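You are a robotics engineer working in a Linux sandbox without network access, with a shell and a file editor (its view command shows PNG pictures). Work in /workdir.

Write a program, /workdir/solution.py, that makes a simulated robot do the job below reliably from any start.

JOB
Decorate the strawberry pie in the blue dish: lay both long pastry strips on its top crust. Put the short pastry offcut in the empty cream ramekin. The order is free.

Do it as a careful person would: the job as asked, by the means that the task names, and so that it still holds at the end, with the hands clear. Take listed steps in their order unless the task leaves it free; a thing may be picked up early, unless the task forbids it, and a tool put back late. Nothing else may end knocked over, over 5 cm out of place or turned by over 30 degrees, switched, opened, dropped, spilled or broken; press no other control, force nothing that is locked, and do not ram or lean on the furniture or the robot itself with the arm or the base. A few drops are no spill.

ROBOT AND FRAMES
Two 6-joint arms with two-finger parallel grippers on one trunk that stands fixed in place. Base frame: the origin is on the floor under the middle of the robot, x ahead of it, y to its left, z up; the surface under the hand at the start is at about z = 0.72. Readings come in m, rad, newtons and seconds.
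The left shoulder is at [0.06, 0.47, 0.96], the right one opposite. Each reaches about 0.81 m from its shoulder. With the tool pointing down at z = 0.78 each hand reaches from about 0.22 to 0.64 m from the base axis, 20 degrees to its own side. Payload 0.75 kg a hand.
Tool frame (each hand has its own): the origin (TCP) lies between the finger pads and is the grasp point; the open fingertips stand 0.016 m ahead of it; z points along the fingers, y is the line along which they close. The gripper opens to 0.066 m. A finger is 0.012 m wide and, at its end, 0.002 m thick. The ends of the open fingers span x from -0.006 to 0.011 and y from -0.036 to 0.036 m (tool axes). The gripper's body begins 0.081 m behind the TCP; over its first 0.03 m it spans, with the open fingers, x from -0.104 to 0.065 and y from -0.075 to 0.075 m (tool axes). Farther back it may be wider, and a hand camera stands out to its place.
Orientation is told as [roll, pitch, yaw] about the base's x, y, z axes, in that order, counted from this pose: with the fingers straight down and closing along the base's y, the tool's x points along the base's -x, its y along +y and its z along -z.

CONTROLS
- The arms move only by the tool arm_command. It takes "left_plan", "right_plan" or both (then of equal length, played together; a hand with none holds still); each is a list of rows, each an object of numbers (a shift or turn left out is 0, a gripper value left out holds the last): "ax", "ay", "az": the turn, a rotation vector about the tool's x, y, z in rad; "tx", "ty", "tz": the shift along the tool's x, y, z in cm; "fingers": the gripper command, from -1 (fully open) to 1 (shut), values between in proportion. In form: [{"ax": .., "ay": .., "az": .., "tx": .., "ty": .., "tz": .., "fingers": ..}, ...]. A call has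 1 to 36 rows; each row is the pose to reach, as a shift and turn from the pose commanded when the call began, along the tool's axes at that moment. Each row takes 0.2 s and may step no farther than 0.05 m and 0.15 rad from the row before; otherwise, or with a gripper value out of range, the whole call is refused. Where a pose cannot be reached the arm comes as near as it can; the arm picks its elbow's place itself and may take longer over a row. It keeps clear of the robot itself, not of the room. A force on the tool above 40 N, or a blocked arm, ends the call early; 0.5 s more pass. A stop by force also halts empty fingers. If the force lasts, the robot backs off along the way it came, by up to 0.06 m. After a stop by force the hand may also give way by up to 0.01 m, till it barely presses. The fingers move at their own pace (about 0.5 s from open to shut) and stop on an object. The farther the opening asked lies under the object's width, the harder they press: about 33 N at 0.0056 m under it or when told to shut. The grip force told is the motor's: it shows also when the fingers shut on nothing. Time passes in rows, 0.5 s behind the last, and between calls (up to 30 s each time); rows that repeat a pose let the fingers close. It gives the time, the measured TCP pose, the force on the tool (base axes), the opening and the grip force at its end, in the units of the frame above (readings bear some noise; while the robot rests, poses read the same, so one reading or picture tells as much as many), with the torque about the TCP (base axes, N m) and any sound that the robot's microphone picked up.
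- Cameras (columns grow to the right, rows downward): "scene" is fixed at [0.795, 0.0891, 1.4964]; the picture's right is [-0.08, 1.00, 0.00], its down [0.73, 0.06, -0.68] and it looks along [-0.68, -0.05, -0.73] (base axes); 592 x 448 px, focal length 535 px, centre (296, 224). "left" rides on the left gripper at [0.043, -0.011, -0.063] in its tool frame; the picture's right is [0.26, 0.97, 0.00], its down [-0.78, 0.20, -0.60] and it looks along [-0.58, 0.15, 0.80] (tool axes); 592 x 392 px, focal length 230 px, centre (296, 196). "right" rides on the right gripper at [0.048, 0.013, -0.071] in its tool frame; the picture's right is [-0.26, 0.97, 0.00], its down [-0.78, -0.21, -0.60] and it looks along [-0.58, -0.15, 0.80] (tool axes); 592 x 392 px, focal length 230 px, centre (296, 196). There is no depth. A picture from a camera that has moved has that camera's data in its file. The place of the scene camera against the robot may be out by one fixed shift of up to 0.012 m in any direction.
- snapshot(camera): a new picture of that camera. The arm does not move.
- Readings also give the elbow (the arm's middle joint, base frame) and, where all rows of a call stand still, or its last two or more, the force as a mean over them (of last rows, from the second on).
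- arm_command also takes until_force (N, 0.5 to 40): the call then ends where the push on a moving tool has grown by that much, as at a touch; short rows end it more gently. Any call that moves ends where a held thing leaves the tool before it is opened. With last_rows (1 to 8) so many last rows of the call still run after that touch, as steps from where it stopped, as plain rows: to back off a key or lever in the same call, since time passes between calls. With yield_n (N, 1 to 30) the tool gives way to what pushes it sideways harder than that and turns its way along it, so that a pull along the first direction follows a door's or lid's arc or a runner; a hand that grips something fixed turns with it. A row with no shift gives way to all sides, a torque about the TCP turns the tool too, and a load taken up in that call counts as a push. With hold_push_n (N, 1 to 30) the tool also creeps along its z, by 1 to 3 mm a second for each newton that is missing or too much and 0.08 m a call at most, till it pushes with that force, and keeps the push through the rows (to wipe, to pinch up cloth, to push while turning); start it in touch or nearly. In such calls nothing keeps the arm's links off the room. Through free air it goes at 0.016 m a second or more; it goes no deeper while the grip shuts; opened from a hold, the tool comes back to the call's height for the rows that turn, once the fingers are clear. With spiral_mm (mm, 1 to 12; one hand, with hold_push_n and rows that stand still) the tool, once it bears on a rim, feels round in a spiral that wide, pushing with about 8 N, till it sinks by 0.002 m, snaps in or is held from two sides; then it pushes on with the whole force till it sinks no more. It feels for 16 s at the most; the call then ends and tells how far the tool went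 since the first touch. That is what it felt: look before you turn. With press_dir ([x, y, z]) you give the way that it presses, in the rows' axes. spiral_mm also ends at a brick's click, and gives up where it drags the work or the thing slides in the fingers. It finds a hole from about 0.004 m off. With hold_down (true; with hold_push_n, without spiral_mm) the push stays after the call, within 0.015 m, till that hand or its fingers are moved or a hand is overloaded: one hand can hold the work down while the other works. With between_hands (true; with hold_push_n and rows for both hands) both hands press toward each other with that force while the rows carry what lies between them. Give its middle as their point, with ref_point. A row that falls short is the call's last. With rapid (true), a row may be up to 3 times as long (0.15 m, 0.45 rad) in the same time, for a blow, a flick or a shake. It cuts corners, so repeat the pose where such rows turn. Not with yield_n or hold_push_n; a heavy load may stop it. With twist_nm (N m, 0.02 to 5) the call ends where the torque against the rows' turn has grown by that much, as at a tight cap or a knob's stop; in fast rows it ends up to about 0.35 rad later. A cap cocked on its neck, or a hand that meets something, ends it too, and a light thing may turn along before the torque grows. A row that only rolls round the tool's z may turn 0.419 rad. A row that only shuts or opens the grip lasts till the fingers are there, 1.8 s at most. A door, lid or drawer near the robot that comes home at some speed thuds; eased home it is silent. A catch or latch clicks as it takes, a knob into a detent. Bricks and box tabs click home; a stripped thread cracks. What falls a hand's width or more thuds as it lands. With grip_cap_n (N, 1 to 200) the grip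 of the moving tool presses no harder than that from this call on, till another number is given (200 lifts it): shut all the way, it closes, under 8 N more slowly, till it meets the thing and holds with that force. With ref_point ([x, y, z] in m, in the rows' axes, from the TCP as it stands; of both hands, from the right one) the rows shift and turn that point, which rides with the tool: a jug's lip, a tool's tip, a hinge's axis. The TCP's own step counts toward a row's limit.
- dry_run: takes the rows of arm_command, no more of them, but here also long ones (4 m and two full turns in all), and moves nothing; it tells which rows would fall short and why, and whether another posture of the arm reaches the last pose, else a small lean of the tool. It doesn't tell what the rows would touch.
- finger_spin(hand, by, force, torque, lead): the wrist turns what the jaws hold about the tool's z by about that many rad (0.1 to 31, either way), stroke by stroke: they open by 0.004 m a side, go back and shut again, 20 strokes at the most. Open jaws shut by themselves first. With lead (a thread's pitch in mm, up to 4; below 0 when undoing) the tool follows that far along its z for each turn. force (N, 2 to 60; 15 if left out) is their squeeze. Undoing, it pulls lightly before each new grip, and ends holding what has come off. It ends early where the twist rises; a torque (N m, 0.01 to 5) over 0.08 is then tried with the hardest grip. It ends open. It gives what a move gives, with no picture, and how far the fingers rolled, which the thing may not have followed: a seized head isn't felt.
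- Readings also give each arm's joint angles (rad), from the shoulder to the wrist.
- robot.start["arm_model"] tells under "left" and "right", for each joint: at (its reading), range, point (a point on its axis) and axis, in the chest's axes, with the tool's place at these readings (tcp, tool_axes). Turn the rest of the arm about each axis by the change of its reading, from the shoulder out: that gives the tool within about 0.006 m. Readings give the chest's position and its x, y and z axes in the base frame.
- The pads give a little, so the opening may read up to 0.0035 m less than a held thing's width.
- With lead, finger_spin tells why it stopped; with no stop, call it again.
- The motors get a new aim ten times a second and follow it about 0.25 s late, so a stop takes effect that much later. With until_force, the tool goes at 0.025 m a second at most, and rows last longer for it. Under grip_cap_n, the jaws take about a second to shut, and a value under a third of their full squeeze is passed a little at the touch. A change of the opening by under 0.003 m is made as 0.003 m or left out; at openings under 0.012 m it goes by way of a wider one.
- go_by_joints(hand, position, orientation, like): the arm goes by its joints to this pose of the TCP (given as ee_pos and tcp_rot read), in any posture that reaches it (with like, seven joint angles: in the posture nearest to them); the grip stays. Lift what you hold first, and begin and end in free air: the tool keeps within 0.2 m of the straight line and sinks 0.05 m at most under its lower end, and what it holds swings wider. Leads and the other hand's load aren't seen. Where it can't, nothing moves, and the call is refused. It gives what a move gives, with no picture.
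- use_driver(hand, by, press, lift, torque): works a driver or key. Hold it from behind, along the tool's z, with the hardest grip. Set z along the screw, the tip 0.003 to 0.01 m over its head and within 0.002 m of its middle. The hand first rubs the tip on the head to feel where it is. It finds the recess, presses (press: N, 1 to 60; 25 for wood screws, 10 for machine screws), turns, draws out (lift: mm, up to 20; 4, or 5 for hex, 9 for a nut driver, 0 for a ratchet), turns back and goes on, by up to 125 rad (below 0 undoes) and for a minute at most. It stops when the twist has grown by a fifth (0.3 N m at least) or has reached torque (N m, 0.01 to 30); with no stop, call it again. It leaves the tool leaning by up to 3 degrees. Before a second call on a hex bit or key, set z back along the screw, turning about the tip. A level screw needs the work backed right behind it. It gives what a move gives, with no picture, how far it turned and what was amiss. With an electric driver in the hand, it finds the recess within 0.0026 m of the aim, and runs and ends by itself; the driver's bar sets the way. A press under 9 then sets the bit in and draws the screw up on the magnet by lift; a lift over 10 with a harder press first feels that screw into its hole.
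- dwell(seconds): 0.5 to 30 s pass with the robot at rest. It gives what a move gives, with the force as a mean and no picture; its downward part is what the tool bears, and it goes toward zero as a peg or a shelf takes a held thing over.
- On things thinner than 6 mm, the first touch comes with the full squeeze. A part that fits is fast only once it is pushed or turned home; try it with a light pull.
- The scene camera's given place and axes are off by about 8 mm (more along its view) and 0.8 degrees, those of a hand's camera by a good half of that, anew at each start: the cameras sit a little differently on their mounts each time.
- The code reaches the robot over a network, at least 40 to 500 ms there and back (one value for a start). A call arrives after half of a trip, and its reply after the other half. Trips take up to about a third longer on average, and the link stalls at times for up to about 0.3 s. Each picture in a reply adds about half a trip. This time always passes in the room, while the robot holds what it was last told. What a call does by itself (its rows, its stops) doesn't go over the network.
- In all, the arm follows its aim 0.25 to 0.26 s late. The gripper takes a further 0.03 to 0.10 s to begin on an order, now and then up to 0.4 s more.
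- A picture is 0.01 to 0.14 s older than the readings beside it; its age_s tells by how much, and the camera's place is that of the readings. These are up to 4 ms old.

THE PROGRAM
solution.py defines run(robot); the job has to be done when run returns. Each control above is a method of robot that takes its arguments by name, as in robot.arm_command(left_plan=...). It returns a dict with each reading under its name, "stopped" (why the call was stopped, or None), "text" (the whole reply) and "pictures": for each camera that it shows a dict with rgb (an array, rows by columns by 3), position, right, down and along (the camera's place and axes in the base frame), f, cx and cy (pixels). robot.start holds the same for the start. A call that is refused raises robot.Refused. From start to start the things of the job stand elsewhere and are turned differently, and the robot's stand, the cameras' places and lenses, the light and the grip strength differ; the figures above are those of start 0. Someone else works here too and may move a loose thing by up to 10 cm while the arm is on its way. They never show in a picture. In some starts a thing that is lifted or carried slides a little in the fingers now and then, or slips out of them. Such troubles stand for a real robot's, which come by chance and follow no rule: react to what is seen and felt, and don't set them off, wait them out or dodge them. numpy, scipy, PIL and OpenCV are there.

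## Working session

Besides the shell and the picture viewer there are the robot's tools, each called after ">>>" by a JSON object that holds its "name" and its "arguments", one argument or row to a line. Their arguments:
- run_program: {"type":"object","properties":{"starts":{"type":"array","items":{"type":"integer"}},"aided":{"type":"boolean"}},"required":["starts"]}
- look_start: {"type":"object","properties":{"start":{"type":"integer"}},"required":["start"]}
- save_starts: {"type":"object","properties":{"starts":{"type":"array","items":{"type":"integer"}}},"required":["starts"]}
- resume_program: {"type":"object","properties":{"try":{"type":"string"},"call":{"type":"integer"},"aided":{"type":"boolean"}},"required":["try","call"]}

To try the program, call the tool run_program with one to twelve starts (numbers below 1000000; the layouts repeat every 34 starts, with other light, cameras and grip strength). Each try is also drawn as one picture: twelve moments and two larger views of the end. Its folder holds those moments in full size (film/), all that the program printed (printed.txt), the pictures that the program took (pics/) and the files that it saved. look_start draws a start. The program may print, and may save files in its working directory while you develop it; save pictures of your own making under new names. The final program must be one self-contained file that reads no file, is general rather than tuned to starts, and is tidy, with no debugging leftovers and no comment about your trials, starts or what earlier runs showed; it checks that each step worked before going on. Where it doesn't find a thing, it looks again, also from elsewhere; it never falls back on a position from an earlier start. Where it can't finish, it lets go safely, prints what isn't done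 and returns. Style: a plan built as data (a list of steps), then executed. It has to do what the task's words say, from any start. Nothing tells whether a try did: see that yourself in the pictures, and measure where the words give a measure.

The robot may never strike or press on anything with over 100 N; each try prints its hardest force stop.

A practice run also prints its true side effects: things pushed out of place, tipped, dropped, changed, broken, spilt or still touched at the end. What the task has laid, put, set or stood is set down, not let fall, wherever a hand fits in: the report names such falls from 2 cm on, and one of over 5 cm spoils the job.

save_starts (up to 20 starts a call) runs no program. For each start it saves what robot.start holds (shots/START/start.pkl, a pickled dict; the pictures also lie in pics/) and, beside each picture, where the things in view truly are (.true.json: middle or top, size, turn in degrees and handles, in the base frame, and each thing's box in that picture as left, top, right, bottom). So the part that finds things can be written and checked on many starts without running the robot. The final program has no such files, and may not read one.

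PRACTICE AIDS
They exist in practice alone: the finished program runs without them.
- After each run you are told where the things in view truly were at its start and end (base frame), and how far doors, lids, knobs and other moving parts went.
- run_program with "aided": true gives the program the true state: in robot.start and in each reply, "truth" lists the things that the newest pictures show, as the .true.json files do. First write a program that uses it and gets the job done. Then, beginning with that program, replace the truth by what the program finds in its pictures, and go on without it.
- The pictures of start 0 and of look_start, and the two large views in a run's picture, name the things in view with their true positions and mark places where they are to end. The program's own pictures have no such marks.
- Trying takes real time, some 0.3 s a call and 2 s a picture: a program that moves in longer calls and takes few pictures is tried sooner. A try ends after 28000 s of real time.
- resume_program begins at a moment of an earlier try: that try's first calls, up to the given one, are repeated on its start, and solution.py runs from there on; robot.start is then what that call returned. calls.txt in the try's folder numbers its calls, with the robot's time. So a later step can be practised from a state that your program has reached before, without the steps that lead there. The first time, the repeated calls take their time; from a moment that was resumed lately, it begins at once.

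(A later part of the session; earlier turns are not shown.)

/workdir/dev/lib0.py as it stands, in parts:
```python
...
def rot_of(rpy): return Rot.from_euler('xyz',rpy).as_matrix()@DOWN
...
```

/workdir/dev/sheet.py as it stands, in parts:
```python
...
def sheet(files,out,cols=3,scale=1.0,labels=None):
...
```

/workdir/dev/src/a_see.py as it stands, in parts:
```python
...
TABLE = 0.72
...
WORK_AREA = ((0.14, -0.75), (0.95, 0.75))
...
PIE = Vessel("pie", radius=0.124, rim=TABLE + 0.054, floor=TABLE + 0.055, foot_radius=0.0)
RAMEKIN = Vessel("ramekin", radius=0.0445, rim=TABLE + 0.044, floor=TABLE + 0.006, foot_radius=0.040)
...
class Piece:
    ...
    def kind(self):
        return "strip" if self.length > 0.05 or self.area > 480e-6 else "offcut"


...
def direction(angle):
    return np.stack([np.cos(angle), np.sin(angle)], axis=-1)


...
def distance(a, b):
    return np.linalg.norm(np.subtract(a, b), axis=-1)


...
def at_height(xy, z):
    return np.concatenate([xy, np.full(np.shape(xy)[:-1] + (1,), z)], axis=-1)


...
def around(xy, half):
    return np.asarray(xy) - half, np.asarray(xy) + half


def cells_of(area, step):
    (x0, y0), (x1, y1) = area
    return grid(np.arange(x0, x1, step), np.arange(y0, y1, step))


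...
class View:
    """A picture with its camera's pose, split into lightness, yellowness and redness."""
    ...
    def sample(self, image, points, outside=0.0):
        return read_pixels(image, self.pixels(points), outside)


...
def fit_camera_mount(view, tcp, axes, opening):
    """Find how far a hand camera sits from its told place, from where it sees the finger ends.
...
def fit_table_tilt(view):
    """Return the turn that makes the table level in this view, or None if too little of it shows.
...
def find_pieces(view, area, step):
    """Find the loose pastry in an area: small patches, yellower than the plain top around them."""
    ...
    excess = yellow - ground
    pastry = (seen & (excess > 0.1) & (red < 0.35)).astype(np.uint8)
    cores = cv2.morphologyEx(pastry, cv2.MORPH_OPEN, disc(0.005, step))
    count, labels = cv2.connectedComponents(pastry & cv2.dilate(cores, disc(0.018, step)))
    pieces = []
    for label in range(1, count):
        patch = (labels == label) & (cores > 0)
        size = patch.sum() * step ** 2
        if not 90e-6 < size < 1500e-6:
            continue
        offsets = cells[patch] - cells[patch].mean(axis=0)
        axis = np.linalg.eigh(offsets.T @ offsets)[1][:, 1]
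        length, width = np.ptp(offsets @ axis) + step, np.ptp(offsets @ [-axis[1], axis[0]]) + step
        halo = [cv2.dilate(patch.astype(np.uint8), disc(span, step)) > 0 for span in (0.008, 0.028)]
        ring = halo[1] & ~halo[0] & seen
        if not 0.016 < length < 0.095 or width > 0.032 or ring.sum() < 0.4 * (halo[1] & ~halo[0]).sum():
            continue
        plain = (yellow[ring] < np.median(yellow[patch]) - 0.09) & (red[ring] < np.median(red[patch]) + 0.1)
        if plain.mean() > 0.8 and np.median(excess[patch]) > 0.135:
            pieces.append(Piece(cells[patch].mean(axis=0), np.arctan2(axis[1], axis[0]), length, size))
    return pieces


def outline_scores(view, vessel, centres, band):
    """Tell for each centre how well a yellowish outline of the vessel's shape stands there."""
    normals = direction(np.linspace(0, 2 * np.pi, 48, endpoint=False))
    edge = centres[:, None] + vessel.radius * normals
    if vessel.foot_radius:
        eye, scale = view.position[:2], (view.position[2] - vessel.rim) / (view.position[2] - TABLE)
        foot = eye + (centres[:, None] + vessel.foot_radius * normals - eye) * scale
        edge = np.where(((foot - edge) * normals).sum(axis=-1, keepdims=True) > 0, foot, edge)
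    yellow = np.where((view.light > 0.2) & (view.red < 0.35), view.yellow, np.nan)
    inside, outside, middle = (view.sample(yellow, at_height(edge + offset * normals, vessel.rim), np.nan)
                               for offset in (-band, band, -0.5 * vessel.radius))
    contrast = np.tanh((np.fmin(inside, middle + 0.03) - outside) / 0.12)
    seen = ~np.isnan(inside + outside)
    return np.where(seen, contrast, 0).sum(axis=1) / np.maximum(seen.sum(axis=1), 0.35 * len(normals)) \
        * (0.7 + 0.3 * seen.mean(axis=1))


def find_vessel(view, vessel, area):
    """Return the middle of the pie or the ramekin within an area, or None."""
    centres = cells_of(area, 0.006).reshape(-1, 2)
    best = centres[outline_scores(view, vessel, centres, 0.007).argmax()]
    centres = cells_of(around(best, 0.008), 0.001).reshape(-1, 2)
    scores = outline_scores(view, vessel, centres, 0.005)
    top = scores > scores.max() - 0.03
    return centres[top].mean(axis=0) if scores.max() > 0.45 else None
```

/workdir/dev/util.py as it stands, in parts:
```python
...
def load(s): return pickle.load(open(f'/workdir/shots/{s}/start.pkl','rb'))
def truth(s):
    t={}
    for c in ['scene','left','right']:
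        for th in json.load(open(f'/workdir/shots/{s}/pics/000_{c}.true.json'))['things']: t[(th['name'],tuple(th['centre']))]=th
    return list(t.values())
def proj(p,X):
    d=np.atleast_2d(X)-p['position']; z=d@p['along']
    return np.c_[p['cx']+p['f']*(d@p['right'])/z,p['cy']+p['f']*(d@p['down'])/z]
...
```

```bash
cd /workdir && cat dev/t_see.py dev/util.py dev/lib0.py dev/crops.py dev/sheet.py; cat solution.py | tail -120
```

```text
import sys,time; sys.path.insert(0,'dev'); sys.path.insert(0,'dev/src')
from util import *
from a_see import *
from lib0 import rot_of
np.set_printoptions(precision=3,suppress=True,linewidth=170)
def best(v,ves,area):
    c=find_vessel(v,ves,area)
    if c is None:
        cs=cells_of(area,.006).reshape(-1,2); return None,outline_scores(v,ves,cs,.007).max()
    return c,outline_scores(v,ves,c[None],.005)[0]
for s in (map(int,sys.argv[2:]) if sys.argv[2:] else range(34)):
    d=load(s); T=truth(s)
    for cam in sys.argv[1].split(','):
        t0=time.time(); v=View(d['pictures'][cam]); out=f'{s:2d} {cam:5s}'
        if cam!='scene':
            P=np.array(d[cam+'_ee_pos']);R=rot_of(d[cam+'_tcp_rot'])
            o,sc=fit_camera_mount(v,P,R,d[cam+'_gripper_width']); v.position+=R@o
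            C=fit_table_tilt(v); out+=' m%.2f '%sc+('T' if C is not None else '-')
            if C is not None: v.position=P+C@(v.position-P); v.axes=C@v.axes
        for ves,n in((PIE,'strawberry pie'),(RAMEKIN,'ramekin')):
            c,sc=best(v,ves,WORK_AREA); tc=[t for t in T if t['name']==n][0]['centre'][:2]
            out+=f' {ves.name[:3]} {sc:.2f} '+('  --' if c is None else '%4.0f'%(distance(c,tc)*1000))
        for p in find_pieces(v,WORK_AREA,0.0015):
            t=min([t for t in T if 'pastry' in t['name']],key=lambda t:distance(t['centre'][:2],p.xy)); e=distance(t['centre'][:2],p.xy)
            out+=f' | {p.kind[0]} {p.length*1000:.0f} {p.area*1e6:.0f} e{e*1000:.0f}'+('' if e<.04 and p.kind in t['name'] else f' !!{p.xy}')
        print(out,'%.1fs'%(time.time()-t0))
import sys,pickle,json,cv2,numpy as np
sys.path.insert(0,'/workdir/dev'); sys.path.insert(0,'/workdir')
from sheet import sheet
def load(s): return pickle.load(open(f'/workdir/shots/{s}/start.pkl','rb'))
def truth(s):
    t={}
    for c in ['scene','left','right']:
        for th in json.load(open(f'/workdir/shots/{s}/pics/000_{c}.true.json'))['things']: t[(th['name'],tuple(th['centre']))]=th
    return list(t.values())
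def proj(p,X):
    d=np.atleast_2d(X)-p['position']; z=d@p['along']
    return np.c_[p['cx']+p['f']*(d@p['right'])/z,p['cy']+p['f']*(d@p['down'])/z]
def ray(p,u,v): return p['along']+(u-p['cx'])/p['f']*p['right']+(v-p['cy'])/p['f']*p['down']
def topview(p,z,x0,x1,y0,y1,res):
    X,Y=np.meshgrid(np.arange(x0,x1,res),np.arange(y0,y1,res),indexing='ij')
    uv=proj(p,np.c_[X.ravel(),Y.ravel(),np.full(X.size,z)]).reshape(X.shape+(2,)).astype(np.float32)-0.5
    return cv2.remap(p['rgb'],uv[...,0],uv[...,1],cv2.INTER_LINEAR)
import numpy as np, pickle, time
from scipy.spatial.transform import Rotation as Rot
DOWN=np.diag([-1.,1,-1])
def rot_of(rpy): return Rot.from_euler('xyz',rpy).as_matrix()@DOWN
class H:
    def __init__(s,robot):
        s.r=robot; s.last=robot.start; s.log=[('start',None,robot.start)]
    def pose(s,h): return np.array(s.last[h+'_ee_pos']),rot_of(s.last[h+'_tcp_rot'])
    def call(s,name,tag='',**k):
        t=time.time()
        r=getattr(s.r,name)(**k)
        s.log.append((tag or name,k,r))
        if name!='dry_run' and 'left_ee_pos' in r: s.last=r
        return r
    def show(s,h,tag=''):
        r=s.last
        print(tag,'t',r['time'],r[h+'_ee_pos'],r[h+'_tcp_rot'],'F',r[h+'_wrist_force'],'T',r[h+'_ft_torque'],'w',r[h+'_gripper_width'],r[h+'_grasp_force'],r['stopped'],list(r.get('pictures',{})))
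    def rows(s,h,dp,dR=None,step=0.03,f=None,hold=0):
        p,R=s.pose(h)
        t=R.T@np.array(dp); w=np.zeros(3) if dR is None else Rot.from_matrix(R.T@dR@R).as_rotvec()
        n=int(max(1,np.ceil(np.linalg.norm(t)/step),np.ceil(np.linalg.norm(w)/0.13)))
        rows=[]
        for i in list(range(1,n+1))+[n]*hold:
            a=i/n
            row=dict(zip(['tx','ty','tz','ax','ay','az'],map(float,list(t*a*100)+list(w*a))))
            if f is not None: row['fingers']=f
            rows.append(row)
        return rows
    def shift(s,h,dp,dR=None,step=0.03,f=None,hold=0,tag='',**k):
        r=s.call('arm_command',tag,**{h+'_plan':s.rows(h,dp,dR,step,f,hold)},**k); s.show(h,tag); return r
    def goto(s,h,P,R=None,**k):
        p,R0=s.pose(h)
        return s.shift(h,np.array(P)-p,None if R is None else R@R0.T,**k)
    def save(s):
        pickle.dump(s.log,open('log.pkl','wb'))
class C(H):
    """tracks the commanded pose"""
    def __init__(s,robot):
        super().__init__(robot); s.cmd={h:(np.array(robot.start[h+'_ee_pos']),DOWN.copy()) for h in('left','right')}
    def show(s,h,tag=''):
        r=s.last; p,R=s.pose(h); P,RC=s.cmd[h]
        print('%-8s t%6.1f'%(tag,r['time']),np.round(p,4),'lag',np.round((p-P)*1000,1),np.round(np.degrees(Rot.from_matrix(R@RC.T).as_rotvec()),1),'F',r[h+'_wrist_force'],'w',r[h+'_gripper_width'],r[h+'_grasp_force'],r['stopped'] or '')
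    def go(s,h,P=None,R=None,d=None,step=0.03,f=None,hold=0,tag='',**k):
        p0,R0=s.cmd[h]
        if d is not None: P=p0+d
        P=p0 if P is None else np.array(P,float); R=R0 if R is None else R
        t=R0.T@(P-p0); w=Rot.from_matrix(R0.T@R).as_rotvec()
        n=int(max(1,np.ceil(np.linalg.norm(t)/step-1e-6),np.ceil(np.linalg.norm(w)/0.13)))
        rows=[]
        for i in list(range(1,n+1))+[n]*hold:
            a=i/n
            row=dict(zip(['tx','ty','tz','ax','ay','az'],map(float,list(t*a*100)+list(w*a))))
            if f is not None: row['fingers']=float(f)
            rows.append(row)
        s.cmd[h]=(P,R)
        r=s.call('arm_command',tag,**{h+'_plan':rows},**k); s.show(h,tag); return r
    def snap(s,c): return s.call('snapshot',camera=c)['pictures'][c]
    def dwell(s,h,t): s.call('dwell',seconds=t); s.show(h,'dwell')
def fing(w): return 1-2*w/0.066
def things(r,name): return [t for t in r['truth'] if t['name']==name]
def axis_of(t):
    c=np.array(t['corners'])[:,:2]; c=c-c.mean(0); v=np.linalg.svd(c)[2][0]; return np.arctan2(v[1],v[0])
def tell(g,cam,name,near):
    r=g.call('snapshot',camera=cam)
    ts=things(r,name)
    if ts:
        t=min(ts,key=lambda t:np.linalg.norm(np.array(t['centre'][:2])-near[:2])); print('   truth',t['centre'],t['corners'],t['top_z'])
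def touch(g,h,n=14):
    zs=[]
    for i in range(n):
        g.go(h,d=[0,0,-0.002],tag='dn%d'%i); zs.append(g.pose(h)[0][2])
        if i>=2 and zs[-3]-zs[-1]<0.0016: break
import sys,pickle,cv2,numpy as np
sys.path.insert(0,'dev')
from sheet import sheet
def snaps(run):
    out=[];lt=''
    for tag,k,r in pickle.load(open(run+'/log.pkl','rb')):
        if tag=='snapshot':
            for c,p in r['pictures'].items(): out.append((lt,c,p))
        else: lt=tag
    return out
import sys,cv2,numpy as np
def sheet(files,out,cols=3,scale=1.0,labels=None):
    ims=[cv2.imread(f) if isinstance(f,str) else f for f in files]
    h=max(i.shape[0] for i in ims); w=max(i.shape[1] for i in ims)
    rows=(len(ims)+cols-1)//cols
    S=np.zeros((rows*h,cols*w,3),np.uint8)
    for k,i in enumerate(ims):
        i=i.copy()
        if labels: cv2.putText(i,str(labels[k]),(5,20),0,0.7,(0,255,255),2)
        S[(k//cols)*h:(k//cols)*h+i.shape[0],(k%cols)*w:(k%cols)*w+i.shape[1]]=i
    if scale!=1: S=cv2.resize(S,None,fx=scale,fy=scale,interpolation=cv2.INTER_AREA if scale<1 else cv2.INTER_CUBIC)
    cv2.imwrite(out,S)
import numpy as np, pickle, time
from scipy.spatial.transform import Rotation as Rot
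DOWN=np.diag([-1.,1,-1])
def rot_of(rpy): return Rot.from_euler('xyz',rpy).as_matrix()@DOWN
class H:
    def __init__(s,robot):
        s.r=robot; s.last=robot.start; s.log=[('start',None,robot.start)]
    def pose(s,h): return np.array(s.last[h+'_ee_pos']),rot_of(s.last[h+'_tcp_rot'])
    def call(s,name,tag='',**k):
        t=time.time()
        r=getattr(s.r,name)(**k)
        s.log.append((tag or name,k,r))
        if name!='dry_run' and 'left_ee_pos' in r: s.last=r
        return r
    def show(s,h,tag=''):
        r=s.last
        print(tag,'t',r['time'],r[h+'_ee_pos'],r[h+'_tcp_rot'],'F',r[h+'_wrist_force'],'T',r[h+'_ft_torque'],'w',r[h+'_gripper_width'],r[h+'_grasp_force'],r['stopped'],list(r.get('pictures',{})))
    def rows(s,h,dp,dR=None,step=0.03,f=None,hold=0):
        p,R=s.pose(h)
        t=R.T@np.array(dp); w=np.zeros(3) if dR is None else Rot.from_matrix(R.T@dR@R).as_rotvec()
        n=int(max(1,np.ceil(np.linalg.norm(t)/step),np.ceil(np.linalg.norm(w)/0.13)))
        rows=[]
        for i in list(range(1,n+1))+[n]*hold:
            a=i/n
            row=dict(zip(['tx','ty','tz','ax','ay','az'],map(float,list(t*a*100)+list(w*a))))
            if f is not None: row['fingers']=f
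            rows.append(row)
        return rows
    def shift(s,h,dp,dR=None,step=0.03,f=None,hold=0,tag='',**k):
        r=s.call('arm_command',tag,**{h+'_plan':s.rows(h,dp,dR,step,f,hold)},**k); s.show(h,tag); return r
    def goto(s,h,P,R=None,**k):
        p,R0=s.pose(h)
        return s.shift(h,np.array(P)-p,None if R is None else R@R0.T,**k)
    def save(s):
        pickle.dump(s.log,open('log.pkl','wb'))
class C(H):
    """tracks the commanded pose"""
    def __init__(s,robot):
        super().__init__(robot); s.cmd={h:(np.array(robot.start[h+'_ee_pos']),DOWN.copy()) for h in('left','right')}
    def show(s,h,tag=''):
        r=s.last; p,R=s.pose(h); P,RC=s.cmd[h]
        print('%-8s t%6.1f'%(tag,r['time']),np.round(p,4),'lag',np.round((p-P)*1000,1),np.round(np.degrees(Rot.from_matrix(R@RC.T).as_rotvec()),1),'F',r[h+'_wrist_force'],'w',r[h+'_gripper_width'],r[h+'_grasp_force'],r['stopped'] or '')
    def go(s,h,P=None,R=None,d=None,step=0.03,f=None,hold=0,tag='',**k):
        p0,R0=s.cmd[h]
        if d is not None: P=p0+d
        P=p0 if P is None else np.array(P,float); R=R0 if R is None else R
        t=R0.T@(P-p0); w=Rot.from_matrix(R0.T@R).as_rotvec()
        n=int(max(1,np.ceil(np.linalg.norm(t)/step-1e-6),np.ceil(np.linalg.norm(w)/0.13)))
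        rows=[]
        for i in list(range(1,n+1))+[n]*hold:
            a=i/n
            row=dict(zip(['tx','ty','tz','ax','ay','az'],map(float,list(t*a*100)+list(w*a))))
            if f is not None: row['fingers']=float(f)
            rows.append(row)
        s.cmd[h]=(P,R)
        r=s.call('arm_command',tag,**{h+'_plan':rows},**k); s.show(h,tag); return r
    def snap(s,c): return s.call('snapshot',camera=c)['pictures'][c]
    def dwell(s,h,t): s.call('dwell',seconds=t); s.show(h,'dwell')
def fing(w): return 1-2*w/0.066
def things(r,name): return [t for t in r['truth'] if t['name']==name]
def axis_of(t):
    c=np.array(t['corners'])[:,:2]; c=c-c.mean(0); v=np.linalg.svd(c)[2][0]; return np.arctan2(v[1],v[0])
def tell(g,cam,name,near):
    r=g.call('snapshot',camera=cam)
    ts=things(r,name)
    if ts:
        t=min(ts,key=lambda t:np.linalg.norm(np.array(t['centre'][:2])-near[:2])); print('   truth',t['centre'],t['corners'],t['top_z'])
def touch(g,h,n=14):
    zs=[]
    for i in range(n):
        g.go(h,d=[0,0,-0.002],tag='dn%d'%i); zs.append(g.pose(h)[0][2])
        if i>=2 and zs[-3]-zs[-1]<0.0016: break
def run(robot):
    g=C(robot); T=time.time()
    try:
        h='left'
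        W=(0.009,0.007) if robot.start['left_ee_pos'][2]>1.05 else (0.008,0.0055)
        for t,w,dx in zip(sorted(things(robot.start,'pastry strip'),key=lambda t:t['centre']),W,(-0.02,0.02)):
            c=np.array(t['centre']); a=axis_of(t); a=a-np.pi if a>0 else a
            R=rot_of([0,0,a]); print('WIDTH',w)
            g.go(h,[c[0],c[1],0.86],R,tag='over',f=fing(0.033))
            g.go(h,[c[0],c[1],0.75],tag='z75',hold=1)
            e=c-g.pose(h)[0]; e[2]=-0.008
            g.go(h,d=e,tag='corr')
            touch(g,h); tell(g,h,'pastry strip',c)
            g.go(h,f=fing(0.02),hold=1,tag='20')
            g.go(h,f=fing(w),hold=2,tag='shut');  tell(g,h,'pastry strip',c)
            g.go(h,d=[0,0,0.045],tag='lift',step=0.005); tell(g,h,'pastry strip',c)
            g.go(h,d=[0,0,0.075],tag='lift',step=0.01); tell(g,h,'pastry strip',c)
            c=np.array([0.372+dx,0.337,0.85])
            g.go(h,c,tag='pie',step=0.02);tell(g,h,'pastry strip',c)
            g.go(h,[c[0],c[1],0.80],tag='pie',step=0.005); tell(g,h,'pastry strip',c)
            g.go(h,d=[0,0,0.796-g.pose(h)[0][2]],tag='pie',step=0.003); tell(g,h,'pastry strip',c)
            g.go(h,f=fing(0.024),hold=2,tag='open'); tell(g,h,'pastry strip',c)
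            g.go(h,d=[0,0,0.07],tag='lift',step=0.01); tell(g,h,'pastry strip',c)
            print('real',time.time()-T)
    finally: g.save()
```

View /workdir/start0/pics/000_scene.png

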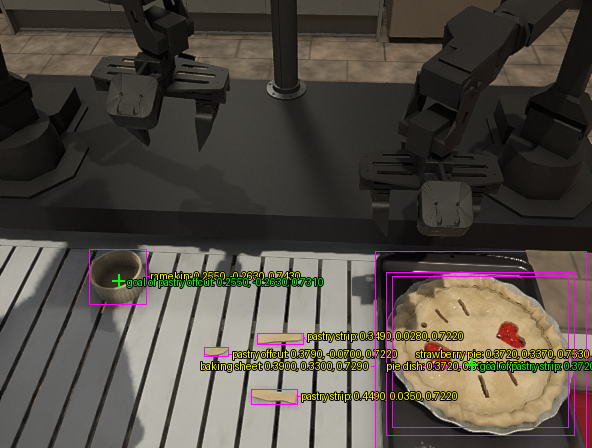

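```bash
cd /workdir && ls shots/24 shots/24/pics && python3 - <<'E'
import sys; sys.path.insert(0,'dev')
from util import *
ss=[24,22,25,12,27,14]
sheet([load(s)['pictures']['scene']['rgb'][...,::-1] for s in ss],'dev/view/a.png',3,1.0,ss)
d=load(0); print(d.keys()); print(d['arm_model']['left'])
E
```

```text
shots/24:
pics
start.pkl

shots/24/pics:
000_left.json
000_left.png
000_left.true.json
000_right.json
000_right.png
000_right.true.json
000_scene.json
000_scene.png
000_scene.true.json
dict_keys(['stopped', 'text', 'time', 'left_ee_pos', 'left_tcp_rot', 'left_wrist_force', 'left_ft_torque', 'left_gripper_width', 'left_grasp_force', 'left_joint angles', 'left_elbow', 'right_ee_pos', 'right_tcp_rot', 'right_wrist_force', 'right_ft_torque', 'right_gripper_width', 'right_grasp_force', 'right_joint angles', 'right_elbow', 'chest position', 'chest axes', 'pictures', 'arm_model'])
{'at': [0.70773, 0.13422, 0.0, 1.55875, 0.00052, 1.4584, 0.70633], 'range': [[-3.05433, 3.05433], [-1.81514, 1.22173], [0.0, 0.0], [0.03491, 3.10669], [-3.05433, 3.05433], [-1.8326, 2.19911], [-3.05433, 3.05433]], 'point': [[0.06, 0.47, -0.048], [0.06, 0.47, 0.0], [0.06, 0.47, 0.0], [0.1354, 0.4055, 0.2893], [0.2862, 0.2765, 0.2649], [0.3616, 0.2119, 0.2527], [0.3608, 0.2126, 0.148]], 'axis': [[0.0, 0.0, -1.0], [0.6501, 0.7598, 0.0], [0.0, 0.0, 0.0], [0.6501, 0.7598, 0.0], [-0.7542, 0.6453, 0.1219], [0.6501, 0.7599, -0.0006], [0.0079, -0.006, 1.0]], 'slides': [False, False, False, False, False, False, False], 'tcp': [0.3601, 0.2131, 0.053], 'tool_axes': [[-1.0, 0.0005, 0.0071], [0.0005, 1.0, 0.006], [-0.0071, 0.006, -1.0]]}
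```

View /workdir/dev/view/a.png

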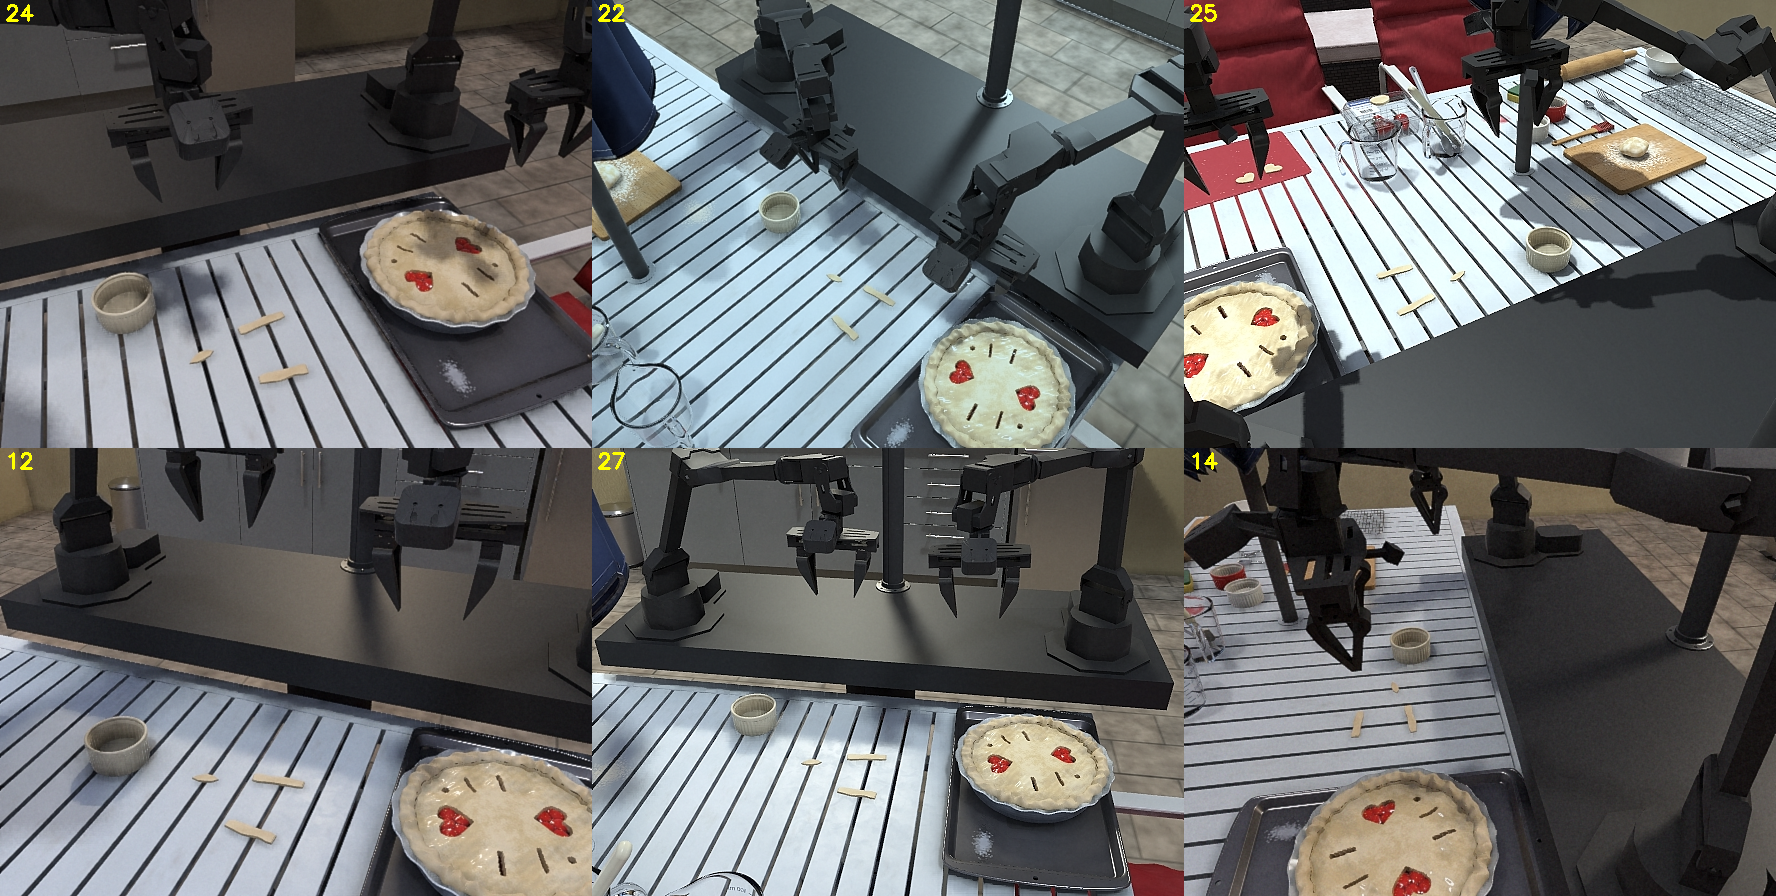

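```bash
cd /workdir && python3 - <<'E'
import re
p='dev/src/a_see.py'; s=open(p).read()
old=s[s.index("def outline_scores"):]
new='''def outline_scores(view, vessel, centres, band):
    """Tell for each centre how well a yellowish outline of the vessel's shape stands there."""
    normals = direction(np.linspace(0, 2 * np.pi, 48, endpoint=False))
    edge = centres[:, None] + vessel.radius * normals
    if vessel.foot_radius:
        eye, scale = view.position[:2], (view.position[2] - vessel.rim) / (view.position[2] - TABLE)
        foot = eye + (centres[:, None] + vessel.foot_radius * normals - eye) * scale
        edge = np.where(((foot - edge) * normals).sum(axis=-1, keepdims=True) > 0, foot, edge)
    lit = np.where((view.light > 0.2) & (view.red < 0.35), view.yellow, np.nan)
    surroundings = lit if vessel.foot_radius else view.yellow
    inside, middle, outside = (view.sample(image, at_height(edge + offset * normals, vessel.rim), np.nan)
                               for image, offset in ((lit, -band), (lit, -0.5 * vessel.radius), (surroundings, band)))
    contrast = np.tanh((np.fmin(inside, middle + 0.03) - outside) / 0.12)
    seen = ~np.isnan(inside + outside)
    return np.where(seen, contrast, 0).sum(axis=1) / np.maximum(seen.sum(axis=1), 0.35 * len(normals)) \\
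        * (0.7 + 0.3 * seen.mean(axis=1))


def find_vessel(view, vessel, area):
    """Return the middle of the pie or the ramekin within an area, or None."""
    band = 0.003 + 0.05 * vessel.radius
    centres = cells_of(area, 0.006).reshape(-1, 2)
    best = centres[outline_scores(view, vessel, centres, band + 0.002).argmax()]
    centres = cells_of(around(best, 0.008), 0.001).reshape(-1, 2)
    scores = outline_scores(view, vessel, centres, band)
    top = scores > scores.max() - 0.03
    return centres[top].mean(axis=0) if scores.max() > 0.45 else None
'''
s=s.replace(old,new)
s=s.replace('return "strip" if self.length > 0.05 or self.area > 480e-6 else "offcut"','return "strip" if self.length > 0.052 or self.area > 680e-6 else "offcut"')
open(p,'w').write(s)
E
cat > dev/t_see.py <<'E'
import sys,time; sys.path.insert(0,'dev'); sys.path.insert(0,'dev/src')
from util import *
from a_see import *
from lib0 import rot_of
np.set_printoptions(precision=3,suppress=True,linewidth=170)
def best(v,ves,area):
    c=find_vessel(v,ves,area); band=0.003 + 0.05 * ves.radius
    if c is None:
        cs=cells_of(area,.006).reshape(-1,2); return None,outline_scores(v,ves,cs,band+.002).max()
    return c,outline_scores(v,ves,c[None],band)[0]
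for s in (map(int,sys.argv[2:]) if sys.argv[2:] else range(34)):
    d=load(s); T=truth(s)
    for cam in sys.argv[1].split(','):
        t0=time.time(); v=View(d['pictures'][cam]); out=f'{s:2d} {cam:5s}'
        if cam!='scene':
            P=np.array(d[cam+'_ee_pos']);R=rot_of(d[cam+'_tcp_rot'])
            o,sc=fit_camera_mount(v,P,R,d[cam+'_gripper_width']); v.position+=R@o
            C=fit_table_tilt(v); out+=' m%.2f '%sc+('T' if C is not None else '-')
            if C is not None: v.position=P+C@(v.position-P); v.axes=C@v.axes
        F={}
        for ves,n in((PIE,'strawberry pie'),(RAMEKIN,'ramekin')):
            c,sc=best(v,ves,WORK_AREA); tc=[t for t in T if t['name']==n][0]['centre'][:2]; F[ves]=c
            out+=f' {ves.name[:3]} {sc:.2f} '+('  --' if c is None else '%4.0f'%(distance(c,tc)*1000))
        for p in find_pieces(v,WORK_AREA,0.0015):
            if any(c is not None and distance(c,p.xy)<ves.radius+0.03 for ves,c in F.items()): continue
            t=min([t for t in T if 'pastry' in t['name']],key=lambda t:distance(t['centre'][:2],p.xy)); e=distance(t['centre'][:2],p.xy)
            out+=f' | {p.kind[0]} {p.length*1000:.0f} {p.area*1e6:.0f}'+('' if e<.05 and p.kind in t['name'] else f' !!{p.xy}')
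        print(out)
E
sed -i 's/if not 90e-6 < size < 1500e-6:/if not 200e-6 < size < 1600e-6:/; s/if not 0.016 < length < 0.095 or width > 0.032 or ring.sum()/if not 0.016 < length < 0.095 or width > 0.032 or size < 0.007 * length or ring.sum()/' dev/src/a_see.py
python3 dev/t_see.py scene
```

```text
 0 scene pie 0.93   18 ram 0.78    5 | s 75 1132 | o 34 443 | s 70 1114
 1 scene pie 0.90   24 ram 0.80   21 | s 74 999 | o 31 396 | s 68 976
 2 scene pie 0.91   20 ram 0.80   17 | s 76 1114 | o 33 407 | s 71 1118
 3 scene pie 0.94   19 ram 0.82    8 | s 75 1163 | o 36 439 | s 70 1141
 4 scene pie 0.85   13 ram 0.70   14 | s 76 1127 | s 72 1102 | o 34 448
 5 scene pie 0.89   21 ram 0.79   22 | s 76 1064 | o 32 401 | s 71 1060
 6 scene pie 0.86    6 ram 0.77    7 | s 75 999 | s 70 983 | o 31 371
 7 scene pie 0.86   14 ram 0.81   14 | s 75 1134 | o 34 443 | s 69 1098
 8 scene pie 0.89   10 ram 0.81   10 | o 36 430 | s 79 1215 | s 72 1224
 9 scene pie 0.86    5 ram 0.83   13 | s 75 1186 | o 35 454 | s 71 1154
10 scene pie 0.91   16 ram 0.75    9 | s 74 1008 | s 70 988 | o 32 371
11 scene pie 0.91   15 ram 0.78   12 | s 75 1091 | o 33 419 | s 70 1069
12 scene pie 0.70   24 ram 0.72   22 | s 77 1192 | o 35 470 | s 73 1177
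13 scene pie 0.87   20 ram 0.69   22 | s 76 1051 | s 71 1001 | o 34 387
14 scene pie 0.85   13 ram 0.78   18 | s 82 1120 | o 34 369 | s 72 1096 | s 84 1210 !![ 0.51  -0.665] | o 39 371 !![ 0.73  -0.707]
15 scene pie 0.93   10 ram 0.82    7 | s 75 1096 | o 35 423 | s 71 1096
16 scene pie 0.91   12 ram 0.72   18 | s 76 1134 | o 36 425 | s 71 1118
17 scene pie 0.93    8 ram 0.77    7 | s 78 1078 | s 71 1116 | o 34 412
18 scene pie 0.88    5 ram 0.71    2 | s 77 1069 | s 72 1060 | o 34 414
19 scene pie 0.84   11 ram 0.86   20 | s 77 1136 | o 35 436 | s 71 1055
20 scene pie 0.85   16 ram 0.78   21 | s 78 1242 | o 35 477 | s 72 1156
21 scene pie 0.92   11 ram 0.84   16 | s 75 1163 | o 34 434 | s 71 1152
22 scene pie 0.82   28 ram 0.77   35 | s 77 1094 | o 33 396 | s 71 1046
23 scene pie 0.90   19 ram 0.82   22 | s 77 1127 | o 34 448 | s 57 1033 !![ 0.423 -0.545] | s 71 1084
24 scene pie 0.61   13 ram 0.66   19 | s 79 1228 | o 36 479 | s 73 1228
25 scene pie 0.72   26 ram 0.80   30 | s 76 1082 | o 34 405 | s 69 1062 | o 29 223 !![0.568 0.474]
26 scene pie 0.86   14 ram 0.85    6 | s 76 1062 | o 33 401 | s 69 1040
27 scene pie 0.80   33 ram 0.75   39 | o 32 423 | s 70 1060
28 scene pie 0.90    6 ram 0.71   11 | s 77 1102 | o 34 403 | s 71 1114
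29 scene pie 0.84   14 ram 0.81   22 | s 76 1060 | o 32 385 | s 70 1024
30 scene pie 0.89    7 ram 0.77   21 | s 72 902 | o 31 333 | s 68 950 | o 41 378 !![ 0.691 -0.514]
31 scene pie 0.92    8 ram 0.76    3 | s 76 1132 | o 34 423 | s 70 1098
32 scene pie 0.80    6 ram 0.79    9 | s 76 1188 | o 36 454 | s 71 1168
33 scene pie 0.84   16 ram 0.85   24 | s 75 1076 | o 34 414 | s 70 1053
```

```bash
cd /workdir && python3 dev/t_see.py left,right | cut -c1-170
```

```text
 0 left  m0.73 - pie 0.86    9 ram 0.42   -- | s 76 1078 | o 35 387 | s 70 1058
 0 right m0.75 T pie 0.69   15 ram 0.71    4 | s 76 1089 | o 33 414 | o 36 524 !![ 0.727 -0.527]
 1 left  m0.64 - pie 0.85    8 ram 0.45   -- | s 72 1156
 1 right m0.73 T pie 0.47   30 ram 0.83   14 | s 76 1084 | o 34 410 | s 71 1087
 2 left  m0.71 T pie 0.90   23 ram 0.51  817 | s 76 1078 | o 35 389 | o 38 518 !![0.448 0.032]
 2 right m0.69 T pie 0.34   -- ram 0.78    6 | s 77 1102 | o 32 364 | s 71 1030
 3 left  m0.69 - pie 0.89   11 ram 0.41   -- | s 76 1044 | o 35 376 | s 70 1066
 3 right m0.78 T pie 0.62   27 ram 0.82    6 | s 75 1060 | o 33 405 | s 61 914
 4 left  m0.77 T pie 0.88   34 ram 0.51   --
 4 right m0.64 T pie 0.45   -- ram 0.66   81 | o 26 250 !![0.605 0.   ]
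 5 left  m0.68 - pie 0.89   16 ram 0.40   -- | s 81 1156 | o 28 306 | s 75 1156
 5 right m0.76 T pie 0.66   28 ram 0.83    4 | s 74 986 | o 34 367 | s 69 1004 | s 54 452 !![ 0.683 -0.524]
 6 left  m0.79 - pie 0.87    5 ram 0.43   -- | s 77 1055 | s 71 1048 | o 34 387
 6 right m0.72 - pie 0.36   -- ram 0.55   50 | o 37 484 !![0.727 0.069]
 7 left  m0.60 T pie 0.84    8 ram 0.37   -- | s 72 1118
 7 right m0.63 T pie 0.38   -- ram 0.73    3 | s 75 1040 | o 34 382
 8 left  m0.59 - pie 0.56  105 ram 0.73   36 | o 31 387 !![ 0.338 -0.375] | s 73 1096 | s 65 1042
 8 right m0.73 T pie 0.86   15 ram 0.48  399 | o 35 387 | s 75 1028 | s 70 954
 9 left  m0.66 - pie 0.81   29 ram 0.40   -- | s 75 1030
 9 right m0.84 T pie 0.52   30 ram 0.78   13 | s 74 994 | o 32 362 | s 69 986 | s 82 1375 !![ 0.681 -0.61 ]
10 left  m0.74 - pie 0.91    6 ram 0.40   -- | s 68 1033
10 right m0.72 - pie 0.35   -- ram 0.78   21 | s 75 1048 | o 24 290 !![0.729 0.1  ] | o 34 423
11 left  m0.74 T pie 0.92    3 ram 0.40   -- | s 77 1064 | o 36 389 | s 70 1066
11 right m0.78 T pie 0.53   21 ram 0.69   10 | s 76 1044 | o 35 387 | s 53 817
12 left  m0.66 T pie 0.86    1 ram 0.46  752 | s 76 1046 | o 34 385 | s 70 1051
12 right m0.78 T pie 0.64    8 ram 0.82    8 | s 74 1019 | o 32 362 | s 58 853 | o 42 369 !![ 0.944 -0.614]
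13 left  m0.66 - pie 0.91    7 ram 0.44   -- | s 71 1055
13 right m0.76 T pie 0.34   -- ram 0.58   54
14 left  m0.60 - pie 0.86   11 ram 0.40   -- | s 69 1046
14 right m0.83 T pie 0.75   12 ram 0.83    5 | s 76 1024 | o 33 382 | s 70 1044 | s 52 673 !![ 0.663 -0.542]
15 left  m0.71 - pie 0.85   13 ram 0.38   -- | s 79 911 | o 28 288 | s 72 1109
15 right m0.66 T pie 0.64   32 ram 0.82   10 | s 74 952 | o 31 338 | s 55 749 | o 45 637 !![ 0.616 -0.558]
16 left  m0.59 - pie 0.84    9 ram 0.39   -- | s 74 1109
16 right m0.75 T pie 0.61   29 ram 0.81   13 | s 76 1089 | o 45 470 | s 71 1087 | s 84 1048 !![ 0.675 -0.515]
17 left  m0.80 - pie 0.75   11 ram 0.47   -- | s 80 1159
17 right m0.68 - pie 0.55   24 ram 0.82   13 | o 34 446
18 left  m0.76 - pie 0.77   21 ram 0.45  483 | s 72 1206
18 right m0.77 - pie 0.79   10 ram 0.83    8 | o 32 407
19 left  m0.78 T pie 0.91   13 ram 0.51  755 | s 77 1118 | o 36 407 | s 63 832
19 right m0.78 T pie 0.49   19 ram 0.79    8 | s 76 1087 | o 35 423 | s 71 1073 | s 59 994 !![ 0.713 -0.562]
20 left  m0.62 - pie 0.82    2 ram 0.45   -- | s 72 1127
20 right m0.78 T pie 0.68   27 ram 0.73   10 | s 75 1048 | o 34 389 | s 70 1048
21 left  m0.69 T pie 0.86   13 ram 0.38   -- | s 74 1159
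21 right m0.72 T pie 0.64   28 ram 0.82    9 | s 74 1024 | o 34 380 | s 69 997 | o 37 443 !![ 0.7   -0.567]
22 left  m0.62 T pie 0.82   10 ram 0.42   -- | s 73 1102
22 right m0.59 T pie 0.57  919 ram 0.81   20 | s 75 1042 | o 33 367 | o 25 324 !![0.451 0.099]
23 left  m0.61 - pie 0.84    7 ram 0.40   -- | s 72 1116
23 right m0.74 T pie 0.73   26 ram 0.86    8 | s 76 1051 | o 34 405 | s 71 1040 | s 50 781 !![ 0.707 -0.567]
24 left  m0.67 - pie 0.79    4 ram 0.36   -- | o 37 509 !![0.454 0.052]
24 right m0.74 T pie 0.67   30 ram 0.69    7 | s 76 1035 | o 34 392 | s 70 1037
25 left  m0.68 T pie 0.85    9 ram 0.39   -- | s 74 1143
25 right m0.60 T pie 0.77   12 ram 0.81    5 | s 74 981 | o 31 374
26 left  m0.58 - pie 0.78   22 ram 0.43   -- | s 67 979
26 right m0.74 T pie 0.33   -- ram 0.83   10 | s 76 1096 | o 35 419 | s 71 1109 | o 31 412 !![ 0.94  -0.518]
27 left  m0.72 - pie 0.87   23 ram 0.42   -- | s 66 472 | s 73 1150
27 right m0.72 T pie 0.59   12 ram 0.76   13 | s 76 1109 | o 34 405 | s 71 1109
28 left  m0.49 - pie 0.82   10 ram 0.49   -- | s 69 1037
28 right m0.70 T pie 0.65   16 ram 0.81    6 | s 76 1053 | o 34 385 | o 41 603 !![0.446 0.014] | o 44 328 !![ 0.552 -0.729]
29 left  m0.61 - pie 0.86   35 ram 0.38   -- | s 76 1132 !![ 0.413 -0.007]
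29 right m0.80 T pie 0.67   25 ram 0.82    8 | s 76 1037 | o 33 410 | s 71 1006 | s 72 1168 !![ 0.65  -0.539]
30 left  m0.62 - pie 0.83   10 ram 0.39   -- | s 72 1080
30 right m0.74 T pie 0.58   21 ram 0.68   15 | s 75 1010 | o 34 382 | s 68 997
31 left  m0.75 T pie 0.87   14 ram 0.41   -- | s 79 1064 | o 38 401 | s 73 1130
31 right m0.74 T pie 0.59    8 ram 0.87    1 | s 75 1026 | o 33 364
32 left  m0.55 - pie 0.79    3 ram 0.37   -- | s 71 916
32 right m0.70 T pie 0.64   19 ram 0.79    2 | s 74 1008 | o 32 367 | s 68 961
33 left  m0.74 - pie 0.84   21 ram 0.45   -- | s 79 1116 | o 37 428 | s 72 1125
33 right m0.70 T pie 0.44   -- ram 0.85   11 | s 76 1053 | o 34 378 | s 70 1096 | s 60 754 !![ 0.661 -0.561]
```

```bash
cd /workdir && python3 - <<'E'
import sys; sys.path.insert(0,'dev'); sys.path.insert(0,'dev/src')
from util import *
ims=[];L=[]
for s,c in [(27,(0.35,0.03)),(14,(0.51,-0.665)),(14,(0.73,-0.707)),(23,(0.423,-0.545)),(25,(0.568,0.474)),(30,(0.691,-0.514))]:
    p=load(s)['pictures']['scene']; u,v=proj(p,[c[0],c[1],0.723])[0].astype(int)
    im=cv2.copyMakeBorder(p['rgb'],60,60,60,60,cv2.BORDER_CONSTANT)[v+10:v+110,u+10:u+110,::-1]
    ims.append(cv2.resize(im,None,fx=3,fy=3,interpolation=cv2.INTER_CUBIC));L.append(s)
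sheet(ims,'dev/view/a.png',6,1.0,L)
E
```

```text
(no output)
```

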